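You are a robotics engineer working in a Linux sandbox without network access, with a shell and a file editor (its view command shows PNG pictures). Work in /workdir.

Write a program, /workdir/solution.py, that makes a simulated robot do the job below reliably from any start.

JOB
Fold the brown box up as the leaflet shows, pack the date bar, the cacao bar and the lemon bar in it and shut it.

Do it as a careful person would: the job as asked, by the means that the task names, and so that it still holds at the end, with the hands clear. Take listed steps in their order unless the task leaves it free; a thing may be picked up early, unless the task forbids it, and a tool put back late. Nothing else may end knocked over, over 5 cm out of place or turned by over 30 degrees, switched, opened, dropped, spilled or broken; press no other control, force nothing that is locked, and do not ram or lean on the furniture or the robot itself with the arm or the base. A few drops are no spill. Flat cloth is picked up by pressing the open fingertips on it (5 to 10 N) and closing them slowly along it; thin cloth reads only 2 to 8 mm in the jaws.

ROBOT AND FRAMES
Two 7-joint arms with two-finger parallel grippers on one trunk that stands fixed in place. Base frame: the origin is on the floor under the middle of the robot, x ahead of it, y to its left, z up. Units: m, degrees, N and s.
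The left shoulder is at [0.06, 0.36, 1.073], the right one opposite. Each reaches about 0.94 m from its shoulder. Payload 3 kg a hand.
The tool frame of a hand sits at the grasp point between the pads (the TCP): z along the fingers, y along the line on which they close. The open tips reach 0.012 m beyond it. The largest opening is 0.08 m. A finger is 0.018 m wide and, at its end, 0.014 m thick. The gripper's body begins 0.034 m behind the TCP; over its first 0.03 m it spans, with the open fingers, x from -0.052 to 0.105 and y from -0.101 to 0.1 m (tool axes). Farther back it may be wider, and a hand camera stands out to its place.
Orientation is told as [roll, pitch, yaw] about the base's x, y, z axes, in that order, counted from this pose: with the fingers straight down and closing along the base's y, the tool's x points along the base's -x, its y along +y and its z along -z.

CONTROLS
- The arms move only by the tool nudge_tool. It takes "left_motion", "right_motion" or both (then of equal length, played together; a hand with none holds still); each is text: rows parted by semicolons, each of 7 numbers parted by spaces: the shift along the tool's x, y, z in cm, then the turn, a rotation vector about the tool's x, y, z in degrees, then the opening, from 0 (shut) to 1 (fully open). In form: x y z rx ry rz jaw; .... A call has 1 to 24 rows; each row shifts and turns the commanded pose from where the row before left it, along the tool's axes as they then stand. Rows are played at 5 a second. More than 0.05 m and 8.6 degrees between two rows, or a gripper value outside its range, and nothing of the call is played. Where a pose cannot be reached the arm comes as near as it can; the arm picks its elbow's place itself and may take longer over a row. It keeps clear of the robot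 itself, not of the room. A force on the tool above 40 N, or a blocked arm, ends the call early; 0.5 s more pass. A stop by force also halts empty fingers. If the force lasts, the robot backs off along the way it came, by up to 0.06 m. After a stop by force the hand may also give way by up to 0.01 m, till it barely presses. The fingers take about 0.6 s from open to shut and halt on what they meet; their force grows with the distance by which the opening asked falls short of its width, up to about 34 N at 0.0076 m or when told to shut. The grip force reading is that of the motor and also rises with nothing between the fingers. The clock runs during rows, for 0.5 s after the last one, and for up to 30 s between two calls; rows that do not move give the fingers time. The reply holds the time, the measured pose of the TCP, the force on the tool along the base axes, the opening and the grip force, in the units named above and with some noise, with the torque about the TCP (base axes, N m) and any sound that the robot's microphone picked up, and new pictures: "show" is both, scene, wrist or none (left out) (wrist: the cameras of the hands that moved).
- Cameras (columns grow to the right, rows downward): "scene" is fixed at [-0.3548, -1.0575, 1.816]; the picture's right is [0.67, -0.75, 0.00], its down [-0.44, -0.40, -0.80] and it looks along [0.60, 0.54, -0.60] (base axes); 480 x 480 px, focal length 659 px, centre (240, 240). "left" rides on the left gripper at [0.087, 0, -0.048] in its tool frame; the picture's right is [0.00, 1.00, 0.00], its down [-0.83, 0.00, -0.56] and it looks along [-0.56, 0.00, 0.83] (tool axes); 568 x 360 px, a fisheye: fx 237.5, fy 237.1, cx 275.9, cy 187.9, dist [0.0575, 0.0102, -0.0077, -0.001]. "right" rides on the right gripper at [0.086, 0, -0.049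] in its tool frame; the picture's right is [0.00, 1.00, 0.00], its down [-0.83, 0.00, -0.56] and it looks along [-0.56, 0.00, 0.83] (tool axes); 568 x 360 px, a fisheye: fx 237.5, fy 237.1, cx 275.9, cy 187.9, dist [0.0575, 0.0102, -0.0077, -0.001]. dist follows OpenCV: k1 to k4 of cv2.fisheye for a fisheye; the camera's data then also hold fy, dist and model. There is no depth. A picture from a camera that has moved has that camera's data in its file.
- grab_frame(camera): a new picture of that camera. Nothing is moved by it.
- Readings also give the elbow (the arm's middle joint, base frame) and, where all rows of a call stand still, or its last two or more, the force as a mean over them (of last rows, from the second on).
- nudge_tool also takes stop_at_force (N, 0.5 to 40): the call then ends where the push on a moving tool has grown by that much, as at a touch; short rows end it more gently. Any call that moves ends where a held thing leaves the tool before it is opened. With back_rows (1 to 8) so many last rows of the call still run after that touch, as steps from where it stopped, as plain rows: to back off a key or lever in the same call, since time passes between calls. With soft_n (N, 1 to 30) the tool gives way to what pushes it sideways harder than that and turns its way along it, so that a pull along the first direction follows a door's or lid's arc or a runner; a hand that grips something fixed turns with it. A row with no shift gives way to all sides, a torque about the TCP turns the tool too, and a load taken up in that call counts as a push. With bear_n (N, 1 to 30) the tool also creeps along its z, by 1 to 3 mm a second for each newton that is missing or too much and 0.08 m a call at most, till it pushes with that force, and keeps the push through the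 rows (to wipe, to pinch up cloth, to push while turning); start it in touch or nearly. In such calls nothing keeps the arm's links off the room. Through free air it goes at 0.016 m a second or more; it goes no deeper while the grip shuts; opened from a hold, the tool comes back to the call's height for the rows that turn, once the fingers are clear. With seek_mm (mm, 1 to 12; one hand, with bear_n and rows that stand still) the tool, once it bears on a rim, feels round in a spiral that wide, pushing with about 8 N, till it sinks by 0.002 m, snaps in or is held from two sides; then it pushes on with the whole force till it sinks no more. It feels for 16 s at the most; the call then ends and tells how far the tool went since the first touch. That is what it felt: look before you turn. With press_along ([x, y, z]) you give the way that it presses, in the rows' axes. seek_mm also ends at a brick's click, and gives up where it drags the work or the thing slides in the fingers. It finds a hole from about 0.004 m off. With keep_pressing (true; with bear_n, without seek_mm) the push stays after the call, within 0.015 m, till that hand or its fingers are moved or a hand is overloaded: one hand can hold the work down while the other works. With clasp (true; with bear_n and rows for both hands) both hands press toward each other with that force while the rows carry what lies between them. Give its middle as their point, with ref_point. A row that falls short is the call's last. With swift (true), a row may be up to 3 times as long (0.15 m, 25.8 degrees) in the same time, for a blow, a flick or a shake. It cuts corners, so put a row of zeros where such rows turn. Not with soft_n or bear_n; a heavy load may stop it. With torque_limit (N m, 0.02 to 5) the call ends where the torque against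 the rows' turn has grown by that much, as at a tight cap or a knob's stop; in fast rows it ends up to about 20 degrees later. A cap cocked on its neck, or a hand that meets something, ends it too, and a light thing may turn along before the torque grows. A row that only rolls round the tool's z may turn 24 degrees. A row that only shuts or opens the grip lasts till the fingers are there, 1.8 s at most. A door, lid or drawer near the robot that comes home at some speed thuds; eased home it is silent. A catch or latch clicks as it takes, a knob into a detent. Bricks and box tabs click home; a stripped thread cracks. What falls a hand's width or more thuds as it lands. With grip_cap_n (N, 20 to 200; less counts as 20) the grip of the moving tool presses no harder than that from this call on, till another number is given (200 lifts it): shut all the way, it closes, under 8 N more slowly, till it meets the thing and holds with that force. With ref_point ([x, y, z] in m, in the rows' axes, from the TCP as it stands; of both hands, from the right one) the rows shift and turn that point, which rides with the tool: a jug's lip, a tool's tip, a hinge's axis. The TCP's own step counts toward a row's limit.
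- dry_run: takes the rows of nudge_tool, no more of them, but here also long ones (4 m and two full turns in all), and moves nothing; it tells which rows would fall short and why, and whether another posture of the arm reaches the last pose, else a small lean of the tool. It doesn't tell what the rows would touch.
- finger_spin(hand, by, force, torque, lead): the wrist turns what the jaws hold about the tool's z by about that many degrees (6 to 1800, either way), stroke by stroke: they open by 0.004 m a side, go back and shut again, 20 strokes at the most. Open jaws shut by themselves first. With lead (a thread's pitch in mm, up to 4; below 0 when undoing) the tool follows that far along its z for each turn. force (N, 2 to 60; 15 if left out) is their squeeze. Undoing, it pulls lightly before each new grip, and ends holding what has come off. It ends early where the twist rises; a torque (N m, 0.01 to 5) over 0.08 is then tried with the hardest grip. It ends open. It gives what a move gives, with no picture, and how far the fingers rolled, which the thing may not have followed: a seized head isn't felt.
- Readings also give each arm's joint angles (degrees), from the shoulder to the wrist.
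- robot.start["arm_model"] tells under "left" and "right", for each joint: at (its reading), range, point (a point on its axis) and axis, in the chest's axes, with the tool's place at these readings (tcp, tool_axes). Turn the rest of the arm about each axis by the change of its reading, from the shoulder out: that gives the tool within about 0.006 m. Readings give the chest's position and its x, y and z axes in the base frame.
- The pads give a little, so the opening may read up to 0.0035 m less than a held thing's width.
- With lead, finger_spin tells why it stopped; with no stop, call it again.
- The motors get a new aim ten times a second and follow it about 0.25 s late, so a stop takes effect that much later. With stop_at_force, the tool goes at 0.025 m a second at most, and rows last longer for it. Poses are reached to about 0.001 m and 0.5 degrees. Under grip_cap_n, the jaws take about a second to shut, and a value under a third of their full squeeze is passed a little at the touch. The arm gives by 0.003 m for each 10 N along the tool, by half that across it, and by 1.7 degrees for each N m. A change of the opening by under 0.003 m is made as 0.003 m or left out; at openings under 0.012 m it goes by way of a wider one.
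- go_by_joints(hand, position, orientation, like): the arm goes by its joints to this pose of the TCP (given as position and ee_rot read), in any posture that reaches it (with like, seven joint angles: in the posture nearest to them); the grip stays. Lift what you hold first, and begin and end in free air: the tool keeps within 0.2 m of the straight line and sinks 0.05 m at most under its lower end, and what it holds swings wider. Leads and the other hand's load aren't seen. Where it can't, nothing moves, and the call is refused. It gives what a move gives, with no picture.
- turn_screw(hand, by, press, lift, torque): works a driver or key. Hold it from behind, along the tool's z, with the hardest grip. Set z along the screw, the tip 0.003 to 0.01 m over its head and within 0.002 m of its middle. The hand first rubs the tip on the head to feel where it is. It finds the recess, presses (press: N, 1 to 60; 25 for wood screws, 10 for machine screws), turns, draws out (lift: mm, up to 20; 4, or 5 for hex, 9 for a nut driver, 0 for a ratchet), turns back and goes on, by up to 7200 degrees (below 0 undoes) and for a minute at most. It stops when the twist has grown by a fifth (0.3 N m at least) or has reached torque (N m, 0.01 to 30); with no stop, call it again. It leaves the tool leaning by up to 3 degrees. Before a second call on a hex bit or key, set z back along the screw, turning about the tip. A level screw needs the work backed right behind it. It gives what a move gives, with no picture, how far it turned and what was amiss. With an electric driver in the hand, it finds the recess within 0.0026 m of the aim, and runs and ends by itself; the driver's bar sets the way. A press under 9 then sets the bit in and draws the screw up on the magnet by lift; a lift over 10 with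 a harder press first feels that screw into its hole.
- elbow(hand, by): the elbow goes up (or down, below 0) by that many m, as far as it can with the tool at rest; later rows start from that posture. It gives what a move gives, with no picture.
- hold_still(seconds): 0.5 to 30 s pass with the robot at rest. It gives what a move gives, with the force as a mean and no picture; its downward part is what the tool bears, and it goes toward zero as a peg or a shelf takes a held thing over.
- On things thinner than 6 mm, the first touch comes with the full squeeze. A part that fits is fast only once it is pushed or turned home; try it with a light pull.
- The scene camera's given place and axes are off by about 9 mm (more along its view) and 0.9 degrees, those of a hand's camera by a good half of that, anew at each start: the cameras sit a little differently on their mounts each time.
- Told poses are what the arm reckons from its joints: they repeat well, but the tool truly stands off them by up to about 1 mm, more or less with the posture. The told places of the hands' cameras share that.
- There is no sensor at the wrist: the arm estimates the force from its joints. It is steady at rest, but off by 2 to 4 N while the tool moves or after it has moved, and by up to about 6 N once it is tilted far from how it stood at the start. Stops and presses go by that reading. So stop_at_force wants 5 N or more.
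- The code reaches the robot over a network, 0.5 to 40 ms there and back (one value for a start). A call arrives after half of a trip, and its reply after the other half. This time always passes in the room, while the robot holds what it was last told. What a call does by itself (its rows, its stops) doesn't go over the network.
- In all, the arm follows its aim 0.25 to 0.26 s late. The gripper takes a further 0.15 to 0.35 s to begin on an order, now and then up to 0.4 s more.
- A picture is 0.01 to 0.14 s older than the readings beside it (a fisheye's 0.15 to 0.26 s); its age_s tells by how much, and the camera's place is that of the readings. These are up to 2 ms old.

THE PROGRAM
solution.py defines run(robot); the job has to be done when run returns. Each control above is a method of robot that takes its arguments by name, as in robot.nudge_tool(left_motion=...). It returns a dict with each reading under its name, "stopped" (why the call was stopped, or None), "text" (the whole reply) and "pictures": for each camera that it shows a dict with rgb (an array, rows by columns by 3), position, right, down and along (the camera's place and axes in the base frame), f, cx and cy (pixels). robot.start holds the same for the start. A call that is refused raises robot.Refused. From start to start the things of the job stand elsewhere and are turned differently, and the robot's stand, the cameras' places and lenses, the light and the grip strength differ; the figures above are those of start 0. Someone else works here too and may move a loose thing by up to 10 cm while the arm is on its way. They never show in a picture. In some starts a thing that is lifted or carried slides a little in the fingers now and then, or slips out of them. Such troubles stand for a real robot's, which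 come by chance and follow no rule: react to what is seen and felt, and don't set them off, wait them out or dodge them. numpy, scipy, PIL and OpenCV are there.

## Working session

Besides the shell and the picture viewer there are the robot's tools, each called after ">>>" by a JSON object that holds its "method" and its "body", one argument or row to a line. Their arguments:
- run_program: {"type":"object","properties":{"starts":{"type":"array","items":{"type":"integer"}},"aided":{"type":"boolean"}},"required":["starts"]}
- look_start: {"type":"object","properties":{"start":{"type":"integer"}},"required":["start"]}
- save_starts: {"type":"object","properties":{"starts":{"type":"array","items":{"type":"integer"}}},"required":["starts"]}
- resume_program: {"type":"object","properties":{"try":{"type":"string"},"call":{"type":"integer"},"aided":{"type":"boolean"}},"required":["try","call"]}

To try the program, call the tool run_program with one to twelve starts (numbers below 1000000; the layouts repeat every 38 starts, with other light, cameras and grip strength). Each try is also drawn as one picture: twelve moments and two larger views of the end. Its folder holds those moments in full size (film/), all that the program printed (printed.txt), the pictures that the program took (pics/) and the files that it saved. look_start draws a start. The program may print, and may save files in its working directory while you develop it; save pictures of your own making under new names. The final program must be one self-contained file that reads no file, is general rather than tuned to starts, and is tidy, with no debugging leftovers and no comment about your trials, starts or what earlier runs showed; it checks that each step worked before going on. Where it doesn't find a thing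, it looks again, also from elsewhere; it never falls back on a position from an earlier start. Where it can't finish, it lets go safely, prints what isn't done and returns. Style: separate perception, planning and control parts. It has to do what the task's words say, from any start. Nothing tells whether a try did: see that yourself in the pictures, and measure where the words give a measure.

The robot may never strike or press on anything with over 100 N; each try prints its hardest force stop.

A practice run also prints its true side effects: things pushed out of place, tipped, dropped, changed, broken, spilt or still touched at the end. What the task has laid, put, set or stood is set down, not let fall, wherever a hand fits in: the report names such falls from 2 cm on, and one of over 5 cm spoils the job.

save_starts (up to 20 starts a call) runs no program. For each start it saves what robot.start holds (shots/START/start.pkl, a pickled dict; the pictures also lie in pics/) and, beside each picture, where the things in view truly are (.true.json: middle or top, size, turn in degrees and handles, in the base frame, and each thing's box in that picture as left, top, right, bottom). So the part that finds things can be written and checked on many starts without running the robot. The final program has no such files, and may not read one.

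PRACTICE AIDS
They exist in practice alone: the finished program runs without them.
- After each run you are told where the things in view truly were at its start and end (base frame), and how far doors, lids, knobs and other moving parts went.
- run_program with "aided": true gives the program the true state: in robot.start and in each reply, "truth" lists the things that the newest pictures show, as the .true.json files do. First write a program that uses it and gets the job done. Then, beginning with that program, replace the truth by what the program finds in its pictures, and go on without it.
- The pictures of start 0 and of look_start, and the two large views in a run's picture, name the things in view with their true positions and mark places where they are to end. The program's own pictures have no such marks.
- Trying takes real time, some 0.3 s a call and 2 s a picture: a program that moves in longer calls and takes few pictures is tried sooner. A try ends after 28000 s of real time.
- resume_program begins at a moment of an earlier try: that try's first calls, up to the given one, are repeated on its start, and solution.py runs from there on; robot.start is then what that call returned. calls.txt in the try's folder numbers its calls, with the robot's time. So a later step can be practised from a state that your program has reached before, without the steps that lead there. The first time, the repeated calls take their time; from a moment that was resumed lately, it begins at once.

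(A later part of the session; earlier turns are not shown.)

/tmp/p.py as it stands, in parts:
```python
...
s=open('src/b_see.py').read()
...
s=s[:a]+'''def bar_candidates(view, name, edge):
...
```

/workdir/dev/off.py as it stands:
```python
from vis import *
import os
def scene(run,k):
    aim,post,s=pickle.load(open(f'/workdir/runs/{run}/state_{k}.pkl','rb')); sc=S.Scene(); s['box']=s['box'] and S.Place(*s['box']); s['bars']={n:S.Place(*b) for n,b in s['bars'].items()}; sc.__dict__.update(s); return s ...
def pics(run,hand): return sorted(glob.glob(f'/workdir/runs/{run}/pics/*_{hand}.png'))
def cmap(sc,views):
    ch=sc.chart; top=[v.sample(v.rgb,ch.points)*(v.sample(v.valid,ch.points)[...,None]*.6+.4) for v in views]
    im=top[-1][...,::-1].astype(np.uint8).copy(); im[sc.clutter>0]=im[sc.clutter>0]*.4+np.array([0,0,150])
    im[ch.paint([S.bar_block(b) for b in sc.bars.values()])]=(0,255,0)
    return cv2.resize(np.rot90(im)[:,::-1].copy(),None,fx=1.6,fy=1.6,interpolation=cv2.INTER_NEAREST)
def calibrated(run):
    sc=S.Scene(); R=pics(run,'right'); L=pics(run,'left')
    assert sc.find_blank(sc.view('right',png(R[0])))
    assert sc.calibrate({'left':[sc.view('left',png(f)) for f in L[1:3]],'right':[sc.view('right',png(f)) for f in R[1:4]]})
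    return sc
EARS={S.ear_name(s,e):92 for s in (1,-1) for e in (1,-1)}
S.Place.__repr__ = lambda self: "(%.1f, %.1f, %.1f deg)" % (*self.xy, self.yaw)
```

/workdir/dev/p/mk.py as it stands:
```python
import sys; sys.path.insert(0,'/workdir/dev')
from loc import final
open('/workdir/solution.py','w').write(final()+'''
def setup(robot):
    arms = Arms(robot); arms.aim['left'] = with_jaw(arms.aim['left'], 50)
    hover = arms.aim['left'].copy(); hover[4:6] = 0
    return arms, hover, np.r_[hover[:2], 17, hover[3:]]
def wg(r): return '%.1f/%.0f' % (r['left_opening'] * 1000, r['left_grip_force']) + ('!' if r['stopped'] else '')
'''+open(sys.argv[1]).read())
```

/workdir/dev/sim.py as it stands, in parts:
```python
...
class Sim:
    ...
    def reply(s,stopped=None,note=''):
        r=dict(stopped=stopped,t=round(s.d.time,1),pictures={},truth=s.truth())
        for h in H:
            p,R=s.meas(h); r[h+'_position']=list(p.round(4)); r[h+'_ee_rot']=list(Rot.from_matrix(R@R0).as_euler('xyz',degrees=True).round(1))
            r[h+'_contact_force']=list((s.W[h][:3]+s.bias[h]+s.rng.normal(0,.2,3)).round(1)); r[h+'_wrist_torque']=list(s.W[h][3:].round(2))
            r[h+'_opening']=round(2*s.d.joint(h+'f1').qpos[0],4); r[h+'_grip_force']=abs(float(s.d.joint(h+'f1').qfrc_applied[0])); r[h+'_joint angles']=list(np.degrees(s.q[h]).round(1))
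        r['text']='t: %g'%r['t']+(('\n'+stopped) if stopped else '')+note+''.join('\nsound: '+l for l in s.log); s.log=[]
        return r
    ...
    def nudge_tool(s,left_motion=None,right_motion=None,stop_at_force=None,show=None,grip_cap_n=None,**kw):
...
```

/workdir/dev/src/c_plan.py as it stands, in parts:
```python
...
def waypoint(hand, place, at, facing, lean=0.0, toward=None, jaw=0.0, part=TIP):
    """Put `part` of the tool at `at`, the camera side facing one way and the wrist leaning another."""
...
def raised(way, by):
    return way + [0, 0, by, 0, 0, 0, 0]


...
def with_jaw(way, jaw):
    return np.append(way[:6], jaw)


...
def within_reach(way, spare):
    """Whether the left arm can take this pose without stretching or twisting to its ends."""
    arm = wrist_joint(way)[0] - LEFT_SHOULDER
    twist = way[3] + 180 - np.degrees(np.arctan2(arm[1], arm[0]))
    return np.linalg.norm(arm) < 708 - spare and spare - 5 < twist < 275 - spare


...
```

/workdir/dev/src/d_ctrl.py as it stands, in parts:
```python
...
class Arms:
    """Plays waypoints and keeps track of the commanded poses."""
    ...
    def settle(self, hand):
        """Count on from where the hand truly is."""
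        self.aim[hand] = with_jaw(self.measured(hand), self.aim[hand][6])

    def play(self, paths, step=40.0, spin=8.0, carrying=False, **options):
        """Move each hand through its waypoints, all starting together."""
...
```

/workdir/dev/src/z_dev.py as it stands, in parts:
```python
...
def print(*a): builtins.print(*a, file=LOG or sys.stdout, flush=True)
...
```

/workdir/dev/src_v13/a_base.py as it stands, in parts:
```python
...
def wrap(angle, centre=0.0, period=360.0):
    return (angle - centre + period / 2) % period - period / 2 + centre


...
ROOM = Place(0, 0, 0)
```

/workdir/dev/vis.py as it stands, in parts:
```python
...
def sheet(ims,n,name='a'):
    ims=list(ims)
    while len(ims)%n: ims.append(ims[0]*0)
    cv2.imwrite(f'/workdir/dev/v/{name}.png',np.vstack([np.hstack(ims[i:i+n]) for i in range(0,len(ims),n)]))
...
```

```bash
cd /workdir; for d in runs/05[4-9]_* runs/06[0-4]_* runs/07[0-5]_*; do echo "=== $d"; awk '/^def wg/{f=1;next} f' $d/solution.py | grep -v '^\s*$' | head -22 | cut -c1-170; cat $d/printed.txt | head -12 | cut -c1-260; done 2>/dev/null | head -330
```

```text
=== runs/054_start160
=== runs/055_start160
t: 586.1
left_position: [0.6476, 0.1447, 0.7566]
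left_ee_rot: [-0.1, -0.3, -68.7]
left_contact_force: [0.3, 0.2, 0.1]
left_mean force: [0.05, 0.28, 0.3]
left_wrist_torque: [-0.04, -0.01, 0.11]
left_opening: 0.0251
left_grip_force: 20.5
left_joint angles: [39.8, 44.5, -19.7, 106.7, 26.2, 33.2, -65.5]
left_elbow: [0.2901, 0.204, 1.2441]
right_position: [0.4999, -0.5406, 0.9345]
right_ee_rot: [0.2, 0.0, -17.0]
=== runs/056_start160
def run(robot):
    arms, hover, grasp = setup(robot)
    print(hover.round(1), wg(robot.start))
    nudge = arms.nudge
    def tap(rows, options):
        t = nudge(rows, options); print('%.3f' % rows['left'][-1][6], len(rows['left']), wg(arms.reply), '%.1f' % arms.reply['t']); return t
    arms.nudge = tap
    jaw = arms.least_order('left', BAR_SHUT)
    arms.play({"left": [raised(grasp, 24)]}, 25)
    arms.lower("left", grasp, 3)
    arms.play({"left": [grasp] + [with_jaw(grasp, jaw)] * 5})
[647.  145.4 121.2 -68.7   0.    0.   50. ] 49.9/0
29.500 3 30.1/0 570.5
50.000 3 49.9/0 571.9
29.000 3 29.1/0 573.2
50.000 3 49.9/0 574.7
29.250 3 29.1/0 576.3
50.000 3 49.9/0 577.8
29.375 3 29.1/0 579.3
50.000 3 49.9/0 580.7
50.000 4 49.9/0 582.0
50.000 3 49.9/0 583.5
29.500 6 29.1/0! 585.8
=== runs/057_start160
def run(robot):
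    arms, hover, grasp = setup(robot)
    def go(*cmds, dx=0.0, **kw):
        r = robot.nudge_tool(left_motion=';'.join('%g 0 0 0 0 0 %.5f' % (dx * (-1) ** i, c / 80) for i, c in enumerate(cmds)), **kw)
        return wg(r).replace('/0', '')
    cs = (29.0, 29.25, 29.375, 29.5, 29.625, 29.75, 30, 30.25, 30.5)
    print('3 rows   ', [go(50, 50, 50) and go(c, c, c) for c in cs])
    print('1+5 rows ', [go(50, 50, 50) and go(50, *[c] * 5) for c in cs])
    print('1 row    ', [go(50, 50, 50) and go(c) for c in cs])
    print('moved    ', [go(50, 50, 50) and go(50, 50, 50, 50, dx=0.5) + '>' + go(c, c, c) for c in cs])
    print('touchmode', [go(50, 50, 50) and go(50, 50, dx=0.5, stop_at_force=8) + '>' + go(c, c, c) for c in cs])
    print('then move', [go(50, 50, 50) and go(c) + '>' + go(*[c] * 6, dx=0.5) for c in cs])
    print('from 49.6', [go(60, 60) and go(49.6, 49.6, 49.6) + '>' + go(c, c, c) for c in cs])
    print('from 50.4', [go(60, 60) and go(50.4, 50.4, 50.4) + '>' + go(c, c, c) for c in cs])
    go(60, 60); go(50, 50, 50)
    arms.play({"left": [raised(grasp, 24)]}, 25)
    arms.lower("left", grasp, 3)
    print('single', go(29.5), [wg(robot.hold_still(seconds=0.5)) for _ in range(3)])
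    print('more', go(29.5), go(29.5, 29.5), go(29.5, 29.5, dx=0.1))
    go(50, 50)
3 rows    ['29.1', '29.1', '29.1', '30.1', '30.1', '30.1', '30.1', '30.1', '30.1']
1+5 rows  ['29.1', '29.1', '29.1', '30.1', '30.1', '30.1', '30.1', '30.1', '30.1']
1 row     ['29.1', '29.1', '29.1', '30.1', '30.1', '30.1', '30.1', '30.1', '30.1']
moved     ['49.9>29.1', '49.9>29.1', '49.9>29.1', '49.9>30.1', '49.9>30.1', '49.9>30.1', '49.9>30.1', '49.9>30.1', '49.9>30.1']
touchmode ['49.9>29.1', '49.9>29.1', '49.9>29.1', '49.9>30.1', '49.9>30.1', '49.9>30.1', '49.9>30.1', '49.9>30.1', '49.9>30.1']
then move ['29.1>29.1', '29.1>29.1', '29.1>29.1', '30.1>30.1', '30.1>30.1', '30.1>30.1', '30.1>30.1', '30.1>30.1', '30.1>30.1']
from 49.6 ['49.9>29.1', '49.9>29.1', '49.9>29.1', '49.9>30.1', '49.9>30.1', '49.9>30.1', '49.9>30.1', '49.9>30.1', '49.9>30.1']
from 50.4 ['49.9>29.1', '49.9>29.1', '49.9>29.1', '49.9>30.1', '49.9>30.1', '49.9>30.1', '49.9>30.1', '49.9>30.1', '49.9>30.1']
single 30.7/9 ['30.7/9', '30.7/8', '30.7/9']
more 30.7/9 30.7/9 30.7/8
=== runs/058_start160
def run(robot):
    arms, hover, grasp = setup(robot)
    def go(*cmds, dx=0.0, **kw):
        r = robot.nudge_tool(left_motion=';'.join('%g 0 0 0 0 0 %.5f' % (dx * (-1) ** i, c / 80) for i, c in enumerate(cmds)), **kw)
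        arms.reply = r
        return wg(r).replace('/0', '') + '@%.1f' % (r['t'] % 100)
    def still(s=1.0): return wg(robot.hold_still(seconds=s))
    bar = Place(788, 49, -103 + 90)
    gs = [g for g in (waypoint('left', ROOM, (*bar.xy, 5), f, jaw=50) for f in wrap(-103 + 90, 110, 180) + np.array([0, 180])) if within_reach(g, 0)]
    print(gs)
    grasp = gs[0]
    arms.play({'left': [raised(hover, 80), raised(grasp, 184), raised(grasp, 24)]}, 25); arms.lower('left', grasp, 3)
    for c in (29.5, 30.4, 31.4, 31.0, 32.4, 32.0, 30.5, 31.5):
        for k in range(2):
            go(50, 50, 50)
            print(c, 'single', go(c), still(), '| row', go(c), still(), '| rows', go(c, c, c), '| moving', go(c, c, c, c, dx=0.05), still())
        go(50, 50, 50)
        print(c, 'multi', go(50, c, c, c, c, c), still())
    go(50, 50)
[]
Traceback (most recent call last):
  File "solution.py", line 1509, in run
    grasp = gs[0]
            ~~^^^
IndexError: list index out of range
=== runs/059_start2
def run(robot):
    arms = Arms(robot)
    arms.play({'right': [np.r_[480, -400, 300, 0, 0, 0, 80]]})
    def go(*cmds, dx=0.0, **kw):
        r = robot.nudge_tool(left_motion=';'.join('%g 0 0 0 0 0 %.5f' % (dx * (-1) ** i, c / 80) for i, c in enumerate(cmds)), **kw)
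        arms.reply = r
        return wg(r).replace('/0', '')
    def still(s=1.0): return wg(robot.hold_still(seconds=s))
    def place(n):
        b = [t for c in ('scene', 'left') for t in robot.grab_frame(camera=c)['truth'] if t['name'] == n + ' bar'][0]
        return Place(b['centre'][0] * 1000, b['centre'][1] * 1000, b['yaw'])
    for name in ('cacao',):
        bar = place(name)
        grasp = [g for g in (waypoint('left', ROOM, (*bar.xy, 5), f, jaw=50) for f in wrap(bar.yaw + 90, 110, 180) + np.array([0, 180])) if within_reach(g, 0)][0]
        arms.play({'left': [raised(grasp, 184), raised(grasp, 124)]}, 25); grasp[:2] = place(name).xy
        arms.play({'left': [raised(grasp, 124), raised(grasp, 24)]}, 25); arms.lower('left', grasp, 3)
        for c in (29.5, 30.4, 31.4, 31.0, 32.4, 32.0, 30.5, 31.5):
            for k in range(2):
                go(50, 50, 50)
                print(c, 'single', go(c), still(), '| row', go(c), still(), '| rows', go(c, c, c), '| moving', go(c, c, c, c, dx=0.05), still())
            go(50, 50, 50)
            print(c, 'multi', go(50, c, c, c, c, c), still())
29.5 single 31.4/14 31.4/12 | row 31.4/12 31.4/12 | rows 31.4/12 | moving 31.4/12 31.4/12
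29.5 single 31.4/12 31.4/11 | row 31.4/11 31.4/12 | rows 31.4/12 | moving 31.4/12 31.4/11
29.5 multi 31.4/13 31.4/13
30.4 single 31.7/9 31.7/9 | row 31.7/10 31.7/9 | rows 31.7/9 | moving 31.7/9 31.7/9
30.4 single 31.7/9 31.7/9 | row 31.7/8 31.7/9 | rows 31.7/9 | moving 31.7/9 31.7/9
30.4 multi 31.7/9 31.7/9
31.4 single 32.0/6 32.0/6 | row 32.0/6 32.0/6 | rows 32.0/6 | moving 32.0/7 32.0/6
31.4 single 32.3/4 32.3/4 | row 32.3/4 32.3/4 | rows 32.3/4 | moving 32.3/4 32.3/4
31.4 multi 31.4! 32.3/3
31.0 single 30.0/26! 29.7/25 | row 29.7/25 29.7/25 | rows 29.7/25 | moving 29.7/24 29.7/25
31.0 single 31.7/3 31.7/3 | row 31.7/3 31.7/3 | rows 31.7/2 | moving 31.7/3 31.7/2
31.0 multi 31.7/2 31.7/3
=== runs/060_start2
def run(robot):
    arms = Arms(robot)
    arms.play({'right': [np.r_[480, -400, 300, 0, 0, 0, 80]]})
    def go(*cmds, dx=0.0, first=0.0, **kw):
        r = robot.nudge_tool(left_motion=';'.join('%g 0 0 0 0 0 %.5f' % (dx * (-1) ** i + first * (i == 0), c / 80) for i, c in enumerate(cmds)), **kw)
        arms.reply = r
        return wg(r).replace('/0', '')
    def still(s=1.0): return wg(robot.hold_still(seconds=s))
    def place(n):
        b = [t for c in ('scene', 'left') for t in robot.grab_frame(camera=c)['truth'] if t['name'] == n + ' bar'][0]
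        return Place(b['centre'][0] * 1000, b['centre'][1] * 1000, b['yaw'])
    sg = [1]
    def alt(): sg[0] = -sg[0]; return 0.1 * sg[0]
    for c in (30, 30.4):
        print('air', c, [go(50, 50) and go(c, *[c - d] * 4, first=alt()) + '>' + go(c, c, c, c, dx=0.1) for d in (0, 0.8, 1.3, 1.8)])
    for name in ('cacao',):
        bar = place(name)
        grasp = [g for g in (waypoint('left', ROOM, (*bar.xy, 5), f, jaw=50) for f in wrap(bar.yaw + 90, 110, 180) + np.array([0, 180])) if within_reach(g, 0)][0]
        arms.play({'left': [raised(grasp, 184), raised(grasp, 124)]}, 25); grasp[:2] = place(name).xy
        arms.play({'left': [raised(grasp, 124), raised(grasp, 24)]}, 25); arms.lower('left', grasp, 3)
        for c in (30.4, 31.0, 31.4, 32.0, 30.5, 31.0, 30.4):
            out = []
air 30 ['30.0>30.0', '29.0>29.0', '29.0>29.0', '28.1>31.0']
air 30.4 ['30.0>30.0', '30.0>30.0', '29.0>29.0', '29.0>29.0']
30.4 from 34: 34.0>32.0/8 34.0>31.7/8 | from 35: 34.7>31.7/9 34.7>31.7/9 | from 37: 36.6>31.7/9 37.0>32.0/6 | from 50: 50.2>32.0/9 49.8>31.7/9 | trick: 31.4/12>32.0/8 31.4/12>32.0/7
31.0 from 34: 34.0>32.0/6 34.0>32.0/6 | from 35: 35.0>32.0/6 35.0>32.0/7 | from 37: 37.0>32.0/7 37.0>32.0/6 | from 50: 50.2>32.0/6 50.2>32.0/7 | trick: 31.4/12>29.7/25 31.0/8>31.0/8
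31.4 from 34: 34.0>31.7/2 33.7>31.7/3 | from 35: 34.7>31.4/6 35.3>32.0/2 | from 37: 37.0>31.7/2 37.0>31.4/5 | from 50: 50.2>32.0/2 50.2>31.7/3 | trick: 31.0/7>31.0/6 31.0/7>32.0/2
32.0 from 34: 34.0>31.7/3 33.7>31.7/3 | from 35: 34.7>32.3/1 35.3>31.4/5 | from 37: 37.3>31.4/6 37.3>31.4/5 | from 50: 50.2>31.4/5 50.2>31.4/5 | trick: 29.7/26!>32.7 30.7/2!>32.3/1
30.5 from 34: 34.3>29.7/25! 33.7>29.4/25! | from 35: 34.7>31.0/3! 35.3>31.4/4 | from 37: 37.3>30.7/3! 37.0>31.4/3 | from 50: 50.2>30.7/2! 50.2>31.4/4 | trick: 30.4/10>30.7/2 30.4/10>29.4/25
31.0 from 34: 33.7>31.4/3 34.7>31.0/6 | from 35: 35.0>31.0/6 35.0>29.7/24 | from 37: 36.6>31.4/3 37.6>29.7/24 | from 50: 49.5>31.4/2 49.5>29.7/24! | trick: 30.7/8>30.7/8 30.7/8>30.7/8
30.4 from 34: 33.7>30.7/3! 34.0>31.4/4 | from 35: 35.3>30.7/2! 35.0>31.4/4 | from 37: 37.3>30.4/2! 37.0>31.0/6 | from 50: 50.2>31.4/4 50.2>29.4/25! | trick: 30.4/10>29.4/24 30.4/9>29.4/25
=== runs/061_start160
def run(robot):
    arms, hover, grasp = setup(robot)
    def go(*cmds, dx=0.0, **kw):
        r = robot.nudge_tool(left_motion=';'.join('%g 0 0 0 0 0 %.5f' % (dx * (-1) ** i, c / 80) for i, c in enumerate(cmds)), **kw)
        return wg(r).replace('/0', '')
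    c = 27.5
    print('air', go(c, c, c), go(50, 50, 50))
    arms.play({"left": [raised(grasp, 24)]}, 25)
    arms.lower("left", grasp, 3)
    print(c, go(50, *[c] * 5), go(*[c] * 10, dx=0.2), wg(robot.hold_still(seconds=8)))
    go(50, 50)
    arms.play({"left": [grasp, raised(grasp, 104)]}, 25)
    robot.grab_frame(camera='left')
air 27.9 49.9
27.5 28.8/8 28.8/8 28.8/8
=== runs/062_start160
def run(robot):
    arms, hover, grasp = setup(robot)
    def go(*cmds, dx=0.0, **kw):
        r = robot.nudge_tool(left_motion=';'.join('%g 0 0 0 0 0 %.5f' % (dx * (-1) ** i, c / 80) for i, c in enumerate(cmds)), **kw)
        return wg(r).replace('/0', '')
    c = 29.5
    arms.play({"left": [raised(grasp, 24)]}, 25)
    arms.lower("left", grasp, 3)
    pats = {'near': lambda: go(50, 50) and go(35, 35) + '>' + go(c), 'single': lambda: go(50, 50) and go(c), 'nearmulti': lambda: go(50, 50) and go(35, 35) + '>' + go(c, 
    for name in ("near","single","nearmulti","multi"):
        out = []
        for k in range(8):
            out.append(pats[name]())
            if '!' in out[-1] or '/' not in out[-1]: break
        print(name, ' '.join(out))
        if '!' in out[-1]: break
    go(50, 50)
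    arms.play({"left": [grasp, raised(grasp, 104)]}, 25)
near 35.0>30.7/11 34.7>31.0/10 35.0>30.7/9 34.7>30.7/8 34.7>30.4/10 35.7>30.7/9 34.7>30.4/10 35.7>26.4/3!
=== runs/063_start2
def run(robot):
    arms = Arms(robot)
    arms.play({'right': [np.r_[480, -400, 300, 0, 0, 0, 80]]})
    def go(*cmds, dx=0.0, first=0.0, **kw):
        r = robot.nudge_tool(left_motion=';'.join('%g 0 0 0 0 0 %.5f' % (dx * (-1) ** i + first * (i == 0), c / 80) for i, c in enumerate(cmds)), **kw)
        arms.reply = r
        return wg(r).replace('/0', '')
    def place(n):
        b = [t for c in ('scene', 'left') for t in robot.grab_frame(camera=c)['truth'] if t['name'] == n + ' bar'][0]
        return Place(b['centre'][0] * 1000, b['centre'][1] * 1000, b['yaw'])
    bar = place('cacao')
    grasp = [g for g in (waypoint('left', ROOM, (*bar.xy, 5), f, jaw=50) for f in wrap(bar.yaw + 90, 110, 180) + np.array([0, 180])) if within_reach(g, 0)][0]
    arms.play({'left': [raised(grasp, 184), raised(grasp, 124)]}, 25); grasp[:2] = place('cacao').xy
    arms.play({'left': [raised(grasp, 124), raised(grasp, 24)]}, 25); arms.lower('left', grasp, 3)
    print('fresh', [go(50, 50) and go(c, c, c) for c in (30, 29, 28, 27, 26, 25, 0)])
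    for c in (31.2, 30.8, 30.5, 30.2):
        for d in (0, 0.8, 1.5):
            print(c, d, ' '.join(go(50, 50) and go(c, *[c - d] * 3) + '>' + go(*[c - d] * 4, dx=0.1) for _ in range(5)))
    go(50, 50)
    arms.play({'left': [grasp, raised(grasp, 124)]}, 25)
fresh ['31.7/10', '31.4/15', '31.0/18', '31.0/18', '30.4/18', '29.4/26', '28.4/29']
31.2 0 31.4>31.4 31.4>31.4 31.4>31.4 31.4>31.4 31.4>31.4
31.2 0.8 31.4>31.4 31.4>31.4 31.4>31.4 31.4>31.4 31.4>31.4
31.2 1.5 31.4>31.4 31.4>31.4 31.4>31.4 31.4>31.4 31.4>31.4
30.8 0 31.0/2>31.0/2 31.0>31.0 31.0>31.0 31.4>31.4 31.4>31.4
30.8 0.8 31.4>31.4 31.4>31.4 31.4>31.4 31.4>31.4 31.4>31.4
30.8 1.5 30.0/6>30.0/5 30.0/5>30.0/6 30.0/5>30.0/6 30.0/6>30.0/5 30.0/6>30.0/6
30.5 0 30.0/5>30.0/6 30.0/6>30.0/5 30.0/5>30.0/6 30.0/5>30.0/5 30.0/5>30.0/5
30.5 0.8 28.4/25!>28.4/25 28.4/25>28.4/25 28.4/25!>28.4/24 28.4/25!>28.4/24 28.4/25!>28.4/25
30.5 1.5 30.0/5>30.0/5 28.4/27!>28.4/27 29.4/2!>30.0/4 28.4/26!>30.0/4 30.0/6>30.0/6
30.2 0 30.7/2>30.7/2 28.4/24>28.4/24 30.0/5>30.0/6 31.0/3>31.0/4 31.0/3>31.0/3
30.2 0.8 28.4/25!>28.4/26 29.7/2!>30.4/4 28.4/26!>30.4/3 29.7/2!>30.4/4 28.4/26!>28.4/26
=== runs/064_start160
def run(robot):
    arms, hover, grasp = setup(robot)
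    high = raised(grasp, 30)
    for k in range(3):
        jaw = arms.least_order('left', BAR_SHUT)
        out = []
        for j in range(4):
            arms.play({"left": [raised(high, 24)]}, 25)
            arms.lower("left", high, 3); a = wg(arms.reply)
            arms.play({"left": [high] + [with_jaw(high, jaw)] * 5})
            out.append(a + '>' + wg(arms.reply))
            arms.play({"left": [high] * 3 + [hover]}, 25)
        print(jaw, out)
    jaw = arms.least_order('left', BAR_SHUT)
    arms.play({"left": [raised(grasp, 24)]}, 25)
    arms.lower("left", grasp, 3); a = wg(arms.reply)
    arms.play({"left": [grasp] + [with_jaw(grasp, jaw)]})
    print(jaw, a, wg(arms.reply))
    arms.play({"left": [with_jaw(grasp, jaw)] * 5})
    print(wg(arms.reply))
    arms.play({"left": [grasp] * 3 + [hover]}, 25)
29.5 ['49.9/0>30.1/0', '49.9/0>30.1/0', '49.9/0>30.1/0', '49.9/0>30.1/0']
29.5 ['49.9/0>30.1/0', '49.9/0>30.1/0', '49.9/0>30.1/0', '49.9/0>30.1/0']
29.5 ['49.9/0>30.1/0', '49.9/0>30.1/0', '49.9/0>30.1/0', '49.9/0>30.1/0']
29.5 49.9/0 30.7/9
30.7/8
=== runs/070_start179
def run(robot):
    arms = Arms(robot); way = with_jaw(arms.aim['left'], 50); arms.aim['left'] = way
    print(way.round(1), robot.start['left_opening'])
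    for order in (34, 33, 32.3, 31.6):
        out = []
        arms.play({'left': [with_jaw(way, order)]}); r = arms.reply; out.append('%.2f/%.1f' % (r['left_opening'] * 1000, r['left_grip_force']))
        for _ in range(4):
            arms.play({'left': [with_jaw(way, order)] * 3}); r = arms.reply; out.append('%.2f/%.1f' % (r['left_opening'] * 1000, r['left_grip_force']))
        print(order, out)
        arms.play({'left': [with_jaw(way, 42)]})
[ 6.134e+02  1.910e+02  1.710e+01  2.690e+01 -1.000e-01  3.000e-01
  5.000e+01] 0.0496
34 ['33.70/0.0', '33.70/0.1', '33.70/0.0', '33.70/0.0', '33.70/0.0']
33 ['33.30/2.4', '33.30/2.6', '33.30/2.5', '33.30/2.9', '33.30/2.5']
32.3 ['33.00/2.6', '33.00/2.0', '33.00/2.8', '33.00/2.4', '33.00/2.9']
31.6 ['31.30/7.3', '31.30/7.8', '31.30/7.2', '31.30/7.2', '31.30/7.9']
=== runs/071_start179
def run(robot):
    arms = Arms(robot); way = with_jaw(arms.aim['left'], 50); arms.aim['left'] = way
    g = waypoint('left', ROOM, (675, 110, 5), 200, jaw=50)
    arms.play({'left': [raised(way, 60), raised(g, 60), g]}, 20)
    def rd(): return '%.1f/%.0f' % (arms.opening('left'), arms.reply['left_grip_force'])
    def go(p):
        try: arms.play({'left': p}, carrying=True)
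        except Halt as e: return '!'
        return ''
    out = []
    for order in np.repeat(np.arange(34.0, 29.4, -0.25), 3):
        t = arms.reply['t']; h = with_jaw(g, order)
        s = go([h]); a = rd() + s + ('L' if arms.reply['t'] - t > 2 else '')
        s = go([raised(h, 2), raised(h, 4), raised(h, 4), raised(h, 2), h, h]); b = rd() + s
        out.append((order, a + '>' + b))
        go([with_jaw(g, 44)])
    for i in range(0, len(out), 3): print(out[i][0], '  '.join(o[1] for o in out[i:i + 3]))
34.0 33.7/0>33.7/0  33.7/0>33.7/0  33.7/0>33.7/0
33.75 33.7/0>33.7/0  33.7/0>33.7/0  33.7/0>33.7/0
33.5 33.7/0>33.7/0  33.7/0>33.7/0  33.7/0>33.7/0
33.25 33.3/1>33.3/2  33.3/1>33.7/1  33.7/0L>33.7/0
33.0 33.0/2>33.0/2  33.3/2>33.0/2  33.3/1L>33.3/1
32.75 33.0/3>33.0/3  32.3/8>32.3/8  32.3/8>32.3/8
32.5 33.0/3>33.0/3  32.3/8>32.3/8  33.0/3>33.0/3
32.25 32.6/4>32.6/4  32.6/4>32.6/4  32.3/8>32.3/9
32.0 30.3/35!>30.3/35  32.0/8>32.0/8  32.6/3>32.6/3
31.75 32.3/4>32.3/3  32.3/4>32.3/4  32.3/4>32.3/4
31.5 32.3/4>32.3/5  32.3/4>32.3/5  32.3/4>32.3/4
31.25 32.3/4>32.3/5  32.3/4>32.3/4  32.3/4>32.3/4
=== runs/072_start179
def run(robot):
    arms = Arms(robot); g = with_jaw(arms.aim['left'], 50); arms.aim['left'] = g.copy(); g[4:6] = 0
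    def rd(): return '%.1f/%.1f' % (arms.opening('left'), arms.reply['left_grip_force'])
    def go(p, *a):
        try: arms.play({'left': p}, *a, carrying=True)
        except Halt as e: return '!'
        return ''
    def bar():
        return [np.array(t['centre']) * 1000 for t in robot.grab_frame(camera='left')['truth'] if t['name'] == 'date bar'][0]
    out = []; rng = np.random.default_rng(1)
    for order in np.repeat(np.arange(33.5, 31.2, -0.25), 4):
        h = with_jaw(g, order)
        s = go([h]); a = rd() + s
        if arms.reply['left_grip_force'] > 1:
            far = raised(h, 40) + [-30, -60, 0, -40, 0, 0, 0]
            s = go([raised(h, 24), far], 20); a += '>' + rd() + s
            if len(out) % 4 == 0: a += '(z%.0f)' % (bar()[2] - 740 - 40)
            go([raised(h, 24)], 20); go([h], 10)
        out.append((order, a))
        go([with_jaw(g, rng.uniform(39, 44))])
```

```bash
cd /workdir; tail -n +13 runs/071_start179/printed.txt | cut -c1-200; cat runs/072_start179/printed.txt | cut -c1-200; for d in runs/07[3-5]_*; do echo "=== $d"; awk '/^def wg/{f=1;next} f' $d/solution.py | grep -v '^\s*$' | head -24 | cut -c1-170; cat $d/printed.txt | head -22 | cut -c1-260; done 2>/dev/null; tail -n +13 runs/059_start2/printed.txt | cut -c1-200; tail -n +13 runs/063_start2/printed.txt; grep -l grip_cap runs/0[5-7]*/solution.py | wc -l;  for d in runs/05[4-9]_* runs/06[0-4]_* runs/07[0-5]_*; do awk '/^def wg/{f=1;next} f' $d/solution.py | grep -c grip_cap; done | tr '\n' ' '
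```

```text
31.0 29.9/37!>29.9/37  32.0/5>32.0/5  32.0/4>32.0/4
30.75 30.9/15>29.6/38!  32.0/5>32.0/5  32.0/4>32.0/4
30.5 29.6/38!>31.6/5  31.6/5>31.6/5  30.9/15>30.6/3!
30.25 31.3/7>31.3/6  31.6/5>31.6/5  30.6/3!>31.3/7
30.0 30.3/2!>31.3/6  29.9/2!>31.3/7  30.3/14>30.3/2!
29.75 30.9/7>30.9/6  30.9/9>30.9/9  31.3/6>31.3/6
29.5 30.9/7>30.9/7  30.9/9>30.9/9  30.9/9>30.9/10
33.5 33.7/0.1  33.7/0.1  33.7/0.1  33.7/0.0
33.25 33.3/1.8>33.3/2.8(z9)  33.7/1.5>33.7/2.0  33.7/0.1  33.7/0.0
33.0 33.3/3.0>33.0/2.8(z8)  33.0/0.1  33.0/0.1  33.0/0.0
32.75 33.0/0.0  33.0/0.0  33.0/0.1  33.0/0.1
32.5 32.0/0.1  32.0/0.1  32.0/0.1  32.0/0.0
32.25 32.0/0.0  32.0/0.1  32.0/0.0  32.0/0.0
32.0 32.0/0.1  32.0/0.2  32.0/0.0  32.0/0.0
31.75 32.0/0.0  32.0/0.1  32.0/0.1  32.0/0.1
31.5 30.9/0.1  30.9/0.0  30.9/0.1  30.9/0.1
31.25 30.9/0.0  30.9/0.0  30.9/0.1  30.9/0.0
=== runs/073_start179
def run(robot):
    arms = Arms(robot); g = with_jaw(arms.aim['left'], 50); arms.aim['left'] = g.copy(); g[4:6] = 0
    log = []
    def go(p, *a):
        t = arms.reply['t']; s = ''
        try: arms.play({'left': p}, *a, carrying=True)
        except Halt as e: s = '!' + str(e)[:60]
        log.append('%.1f/%.1f(%.1fs Fz%.0f)%s' % (arms.opening('left'), arms.reply['left_grip_force'], arms.reply['t'] - t, arms.reply['left_contact_force'][2], s))
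    n = 0; rng = np.random.default_rng(1)
    for order in np.repeat(np.arange(33.5, 32.9, -0.25), 4):
        h = with_jaw(g, order); log.clear()
        go([h])
        if arms.reply['left_grip_force'] > 1:
            far = raised(h, 40) + [-30, -60, 0, -40, 0, 0, 0]
            go([raised(h, 24), far], 20)
            if n % 4 == 0: robot.grab_frame(camera='left')
            go([raised(h, 24)], 20); go([h], 10)
        n += 1
        go([with_jaw(g, rng.uniform(39, 44))])
        if n > 4: print(order, ' '.join(log))
33.25 33.3/1.8(0.9s Fz3) 33.3/2.8(2.2s Fz0) 33.3/2.3(0.8s Fz-1)!stopped in row 3 (left hand): the held thing left the tool;  33.3/1.8(1.7s Fz1) 40.1/0.0(1.1s Fz1)
33.25 33.7/1.2(1.1s Fz1) 33.7/1.2(2.1s Fz-0) 33.7/1.1(1.8s Fz-0) 33.3/0.6(1.1s Fz0) 41.5/0.1(1.3s Fz0)
33.25 33.7/0.2(5.5s Fz0) 43.5/0.1(1.1s Fz0)
33.25 33.7/0.0(5.5s Fz0) 41.5/0.1(0.9s Fz0)
33.0 33.0/1.8(1.1s Fz1) 33.0/1.7(2.2s Fz-0) 33.0/2.9(1.7s Fz-1) 33.3/3.4(1.1s Fz1) 41.1/0.1(0.9s Fz1)
33.0 32.0/6.2(0.9s Fz1) 32.0/5.1(2.1s Fz-0) 32.0/5.7(1.7s Fz2) 32.0/5.6(1.1s Fz0) 38.8/0.1(1.0s Fz0)
33.0 33.3/1.5(1.1s Fz1) 33.3/2.7(2.1s Fz0) 33.3/2.7(1.7s Fz0) 33.0/1.5(1.1s Fz1) 42.8/0.0(0.9s Fz1)
33.0 33.3/0.5(1.1s Fz1) 41.1/0.0(1.1s Fz1)
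=== runs/074_start179
def run(robot):
    arms = Arms(robot); g = with_jaw(arms.aim['left'], 50); arms.aim['left'] = g.copy(); g[4:6] = 0
    log = []
    def go(p, *a):
        t = arms.reply['t']; s = ''
        try: arms.play({'left': p}, *a, carrying=True)
        except Halt as e: s = '!' + str(e)[:60]
        log.append('%.1f/%.1f(%.1fs)%s' % (arms.opening('left'), arms.reply['left_grip_force'], arms.reply['t'] - t, s))
    go([raised(g, 40)]); air = raised(g, 40); steps = {}
    for o in np.arange(30.2, 25.9, -0.2):
        go([with_jaw(air, o)]); steps.setdefault(round(arms.opening('left'), 1), []).append(round(o, 1)); go([with_jaw(air, 40)])
    print({k: (v[0], v[-1]) for k, v in steps.items()}.__repr__().replace('np.float64', ''))
    go([air]); go([g], 10)
    for step, orders in list(steps.items())[1:4]:
        h = with_jaw(g, orders[-1] + 0.05); log.clear()
        go([h]); far = raised(h, 40) + [-30, -60, 0, -40, 0, 0, 0]
        go([raised(h, 24), far], 20); go([raised(h, 24)], 20); go([h], 10); go([g])
        t = [t for t in robot.grab_frame(camera='left')['truth'] if t['name'] == 'date bar'][0]
        print(step, h[6].round(2), ' '.join(log), {k: v for k, v in t.items() if k not in ('name', 'centre', 'box', 'yaw')})
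{29.9: ((30.2), (29.4)), 28.9: ((29.2), (28.4)), 27.9: ((28.2), (27.4)), 26.9: ((27.2), (26.4)), 25.8: ((26.2), (26.0))}
28.9 28.45 29.9/12.7(1.1s) 29.9/12.0(2.1s) 29.9/12.1(1.8s) 29.9/12.0(1.1s) 50.0/0.1(0.9s) {'size': [0.034, 0.095, 0.019], 'tilt': 0, 'foot_top_z': [0.74, 0.759]}
27.9 27.45 29.9/12.9(1.7s) 29.9/12.6(2.1s) 29.9/12.1(1.7s) 29.9/12.8(1.2s) 49.6/0.0(1.1s) {'size': [0.034, 0.095, 0.019], 'tilt': 0, 'foot_top_z': [0.74, 0.759]}
26.9 26.45 28.2/14.8(1.1s) 28.2/12.1(2.1s) 28.2/12.8(1.7s) 28.2/13.2(1.1s) 50.3/0.0(1.1s) {'size': [0.034, 0.095, 0.019], 'tilt': 0, 'foot_top_z': [0.74, 0.759]}
=== runs/075_start179
def run(robot):
    arms = Arms(robot); g = with_jaw(arms.aim['left'], 50); arms.aim['left'] = g.copy(); g[4:6] = 0
    log = []
    def go(p, *a):
        t = arms.reply['t']; s = ''
        try: arms.play({'left': p}, *a, carrying=True)
        except Halt as e: s = '!' + str(e)[:60]
        log.append('%.1f/%.1f(%.1fs)%s' % (arms.opening('left'), arms.reply['left_grip_force'], arms.reply['t'] - t, s))
    for order in (27.45, 27.45, 27.45, 26.45, 25.45):
        h = with_jaw(g, order); log.clear()
        go([h]); far = raised(h, 40) + [-30, -60, 0, -40, 0, 0, 0]
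        go([raised(h, 24), far], 20); go([raised(h, 24)], 20); go([h], 10); go([g])
        print(order, ' '.join(log))
27.45 29.9/14.3(1.3s) 29.6/12.5(2.1s) 29.6/12.5(1.7s) 29.6/12.6(1.1s) 49.6/0.1(1.1s)
27.45 29.6/11.6(1.7s) 29.6/12.1(2.1s) 29.6/12.0(1.7s) 29.6/12.2(1.1s) 49.6/0.1(1.1s)
27.45 29.6/11.7(1.8s) 29.6/12.0(2.1s) 29.6/11.9(1.8s) 29.6/12.1(1.1s) 49.6/0.1(0.9s)
26.45 28.9/13.7(1.1s) 28.6/13.8(2.1s) 28.6/13.4(1.7s) 28.6/13.8(1.1s) 49.6/0.1(2.0s)
25.45 27.5/16.2(1.3s) 27.5/15.9(2.1s) 27.5/15.5(1.7s) 27.5/15.8(1.1s) 50.3/0.1(1.1s)
32.4 single 32.7 32.7/0 | row 32.7 32.7/0 | rows 32.7 | moving 32.7 32.7/0
32.4 single 32.7 32.7/0 | row 32.7 32.7/0 | rows 32.7 | moving 32.7 32.7/0
32.4 multi 32.7 32.7/0
32.0 single 32.3/1 32.3/2 | row 32.3/2 32.3/2 | rows 32.3/2 | moving 32.3/2 32.3/2
32.0 single 31.4/6 31.4/5 | row 31.4/5 31.4/4 | rows 31.4/5 | moving 31.4/4 31.4/5
32.0 multi 32.3/1 32.3/0
30.5 single 29.7/26! 29.7/26 | row 29.7/25 29.7/26 | rows 29.7/26 | moving 29.7/26 29.7/26
30.5 single 29.4/25! 29.4/26 | row 29.4/25 29.4/26 | rows 29.4/26 | moving 29.4/26 29.4/25
30.5 multi 29.4/25! 29.4/25
31.5 single 31.0/6 31.0/6 | row 31.0/5 31.0/5 | rows 31.0/5 | moving 31.0/5 31.0/6
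31.5 single 32.0/3 31.7/2 | row 32.0/2 32.0/3 | rows 32.0/3 | moving 32.0/3 32.0/3
31.5 multi 32.0/3 32.0/3
30.2 1.5 30.0/5>30.0/5 38.6!>29.7/7 29.7/8>29.7/8 29.7/7>29.7/7 30.0/5>30.0/6
76
0 0 0 0 0 0 0 0 0 0 0 0 0 0 0 0 0 
```

```bash
cd /workdir; awk '$2>545 && $2<572' runs/085_start180/calls.txt | tr '\n' '|'; cat > dev/p/g.py <<'E'
def start(robot):
    st = {'t': robot.start['t']}
    def go(*cmds, dx=0.0, **kw):
        r = robot.nudge_tool(left_motion=';'.join('%g 0 0 0 0 0 %.5f' % (dx * (-1) ** i, c / 80) for i, c in enumerate(cmds)), **kw)
        out = '%.1f/%.0f' % (r['left_opening'] * 1000, r['left_grip_force']) + ('!' if r['stopped'] else '') + '(%.1f)' % (r['t'] - st['t'])
        st['t'] = r['t']; st['r'] = r
        return out
    return go, st
E
cat dev/p/g.py > dev/p/a.py; cat >> dev/p/a.py <<'E'
def run(robot):
    go, st = start(robot)
    print(robot.start['left_opening'], robot.start['left_position'])
    print(go(50, 28.2), go(28.2), go(50))
E
python3 dev/p/mk.py dev/p/a.py
```

```text
283 545.5 s nudge_tool|284 546.8 s nudge_tool|285 546.9 s grab_frame|286 548.2 s nudge_tool|287 549.7 s nudge_tool|288 551.2 s nudge_tool|289 552.7 s nudge_tool|290 554.2 s nudge_tool|291 555.7 s nudge_tool|292 557.2 s nudge_tool|293 558.8 s nudge_tool|294 560.2 s nudge_tool|295 561.7 s nudge_tool|296 563.1 s nudge_tool|297 564.8 s nudge_tool|298 565.5 s nudge_tool|299 567.0 s nudge_tool|300 568.3 s nudge_tool|301 570.6 s nudge_tool|
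```

>>> {"method": "resume_program", "body": {
  "try": "085_start180",
  "call": 297,
  "aided": true
}}

```text
start 180: the program ran to its end; ended at 568 s after 3 calls; force stops 0; side effects: bar date broken; picture: runs/086_start180/film.png
truly, at the start (base frame, m): brown box middle [0.675, -0.139, 0.741], turned 172.0 degrees; date bar middle [0.665, 0.169, 0.749], turned 80.0 degrees; brown box inside top [0.674, -0.141, 0.743], turned 172.0 degrees; cacao bar middle [0.762, 0.066, 0.749], turned 70.0 degrees; lemon bar middle [0.769, 0.19, 0.749], turned 7.0 degrees; pothos cutting middle [0.669, 0.285, 0.824], turned -20.0 degrees; pothos cutting middle [0.723, 0.285, 0.824], turned 20.0 degrees; glass tube middle [0.669, 0.375, 0.813], turned -90.0 degrees; pothos cutting middle [0.777, 0.285, 0.824], turned -5.0 degrees; glass tube middle [0.723, 0.375, 0.813], turned -90.0 degrees; brown box right back ear middle [0.56, -0.217, 0.741], turned to 0.0 degrees (shut 90.0, open 0.0); brown box right side middle [0.572, -0.125, 0.741], turned to 0.0 degrees (shut 90.0, open 0.0); cutting holder middle [0.75, 0.285, 0.777], turned -90.0 degrees; pothos cutting middle [0.831, 0.285, 0.824], turned 10.0 degrees; glass tube middle [0.777, 0.375, 0.813], turned -90.0 degrees; brown box right lid wing middle [0.557, -0.309, 0.741], turned to 0.0 degrees (shut 90.0, open 0.0)
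truly, at the end (base frame, m): brown box middle [0.604, -0.147, 0.741], turned 163.0 degrees; date bar middle [0.651, 0.127, 0.749], turned 79.0 degrees; brown box inside top [0.604, -0.149, 0.743], turned 163.0 degrees; cacao bar middle [0.762, 0.066, 0.749], turned 70.0 degrees; lemon bar middle [0.769, 0.19, 0.749], turned 7.0 degrees; pothos cutting middle [0.669, 0.285, 0.824], turned -20.0 degrees; cutting holder middle [0.75, 0.285, 0.777], turned -90.0 degrees; pothos cutting middle [0.723, 0.285, 0.824], turned 20.0 degrees; brown box lid flap middle [0.539, -0.365, 0.841], turned to 62.2 degrees (shut 90.0, open 0.0); brown box front wall middle [0.625, -0.078, 0.763], turned to 89.3 degrees (shut 90.0, open 0.0); brown box right front ear middle [0.572, -0.066, 0.763], turned to 89.5 degrees (shut 90.0, open 0.0); brown box wall top middle [0.624, -0.081, 0.785], turned to 88.8 degrees (shut 90.0, open 0.0); brown box inner wall middle [0.623, -0.085, 0.763], turned to 90.2 degrees (shut 90.0, open 0.0); pothos cutting middle [0.777, 0.285, 0.824], turned -5.0 degrees; brown box left front ear middle [0.677, -0.097, 0.763], turned to 89.5 degrees (shut 90.0, open 0.0); pothos cutting middle [0.831, 0.285, 0.824], turned 10.0 degrees
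truly, parts that move: brown box right back ear turns from 90 (shut) to 0 (open) degrees: 0 at the start, -4.1 to 172 on the way, 91.2 at the end; brown box right side turns from 90 (shut) to 0 (open) degrees: 0 at the start, 0 to 136.9 on the way, 89.9 at the end; brown box right lid wing turns from 90 (shut) to 0 (open) degrees: 0 at the start, 0 to 172 on the way, 88.6 at the end; brown box right front ear turns from 90 (shut) to 0 (open) degrees: -0 at the start, -4.1 to 172 on the way, 89.5 at the end; brown box inner wall turns from 90 (shut) to 0 (open) degrees: 0 at the start, 0 to 101.6 on the way, 90.2 at the end; brown box back wall turns from 90 (shut) to 0 (open) degrees: -0 at the start, -1.3 to 83 on the way, 27.8 at the end; brown box left side turns from 90 (shut) to 0 (open) degrees: 0 at the start, 0 to 136.4 on the way, 89 at the end; brown box front wall turns from 90 (shut) to 0 (open) degrees: -0 at the start, -0 to 92.3 on the way, 89.3 at the end
0.024 [0.6529, 0.1264, 0.757]
27.9/0(1.3) 27.9/0(0.7) 49.9/0(1.1)
```

```bash
cd /workdir; ls runs/085_start180/pics | grep left.png | tail -9 | tr '\n' ' '; cat > /tmp/x.py <<'E'
import sys; sys.path.insert(0,'/workdir/dev')
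from off import *
L=pics('085_start180','left')
ims=[cv2.resize(cv2.imread(f)[90:290,176:376],None,fx=2.2,fy=2.2,interpolation=cv2.INTER_CUBIC) for f in (L[-6],L[-5],L[-1])]
sheet(ims,3)
E
python3 /tmp/x.py
```

```text
314_left.png 317_left.png 320_left.png 330_left.png 362_left.png 394_left.png 425_left.png 456_left.png 487_left.png 
```

View /workdir/dev/v/a.png

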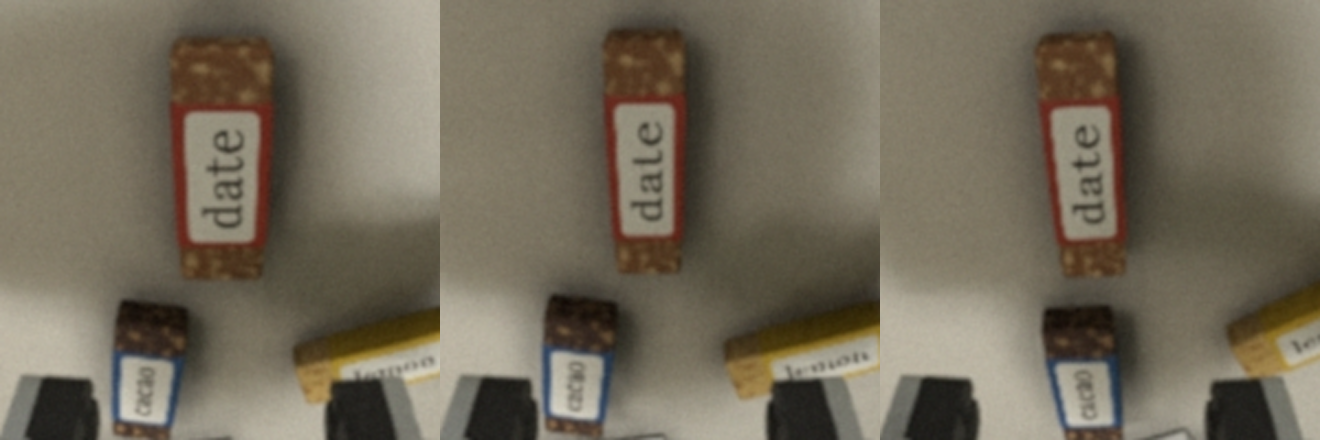

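```bash
cd /workdir; cat >> dev/p/g.py <<'E'
def to_bar(robot, st, x, y, yaw):
    arms = Arms(robot); arms.reply = st['r']; arms.settle('left'); here = arms.aim['left'] = with_jaw(arms.aim['left'], 50)
    g = [g for g in (waypoint('left', ROOM, (x, y, 5), f, jaw=50) for f in wrap(yaw + 90, 110, 180) + np.array([0, 180])) if within_reach(g, -3)]
    g = min(g, key=lambda w: abs(w[3] - here[3]))
    arms.play({'left': [raised(here, 60), raised(g, 60), g]}, 20); st['t'] = arms.reply['t']
E
cat dev/p/g.py > dev/p/a.py; cat >> dev/p/a.py <<'E'
def run(robot):
    go, st = start(robot)
    print(robot.start['left_opening'], robot.start['left_position'])
    for c in (31, 28.5, 26, 23.5, 21, 18.5):
        print('date cap', c, go(c, grip_cap_n=20), go(c, c, c, c, dx=0.05), go(50))
    go(50, grip_cap_n=200)
    to_bar(robot, st, 762, 66, 70)
    print('cacao', go(25, 25), go(50), go(25, 25), go(50))
    short = lambda s: s.split('(')[0] + ('L' if float(s.split('(')[1][:-1]) > 1.4 else '')
    for cap in (200, 20):
        go(50, grip_cap_n=cap)
        for c in np.arange(32.0, 26.9, -0.3):
            out = []
            for k in range(3):
                out.append(short(go(c)) + '>' + short(go(c, c, dx=0.05))); go(50 - 3.3 * k)
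            print(cap, round(c, 1), ' '.join(out))
E
python3 dev/p/mk.py dev/p/a.py
```

```text
(no output)
```

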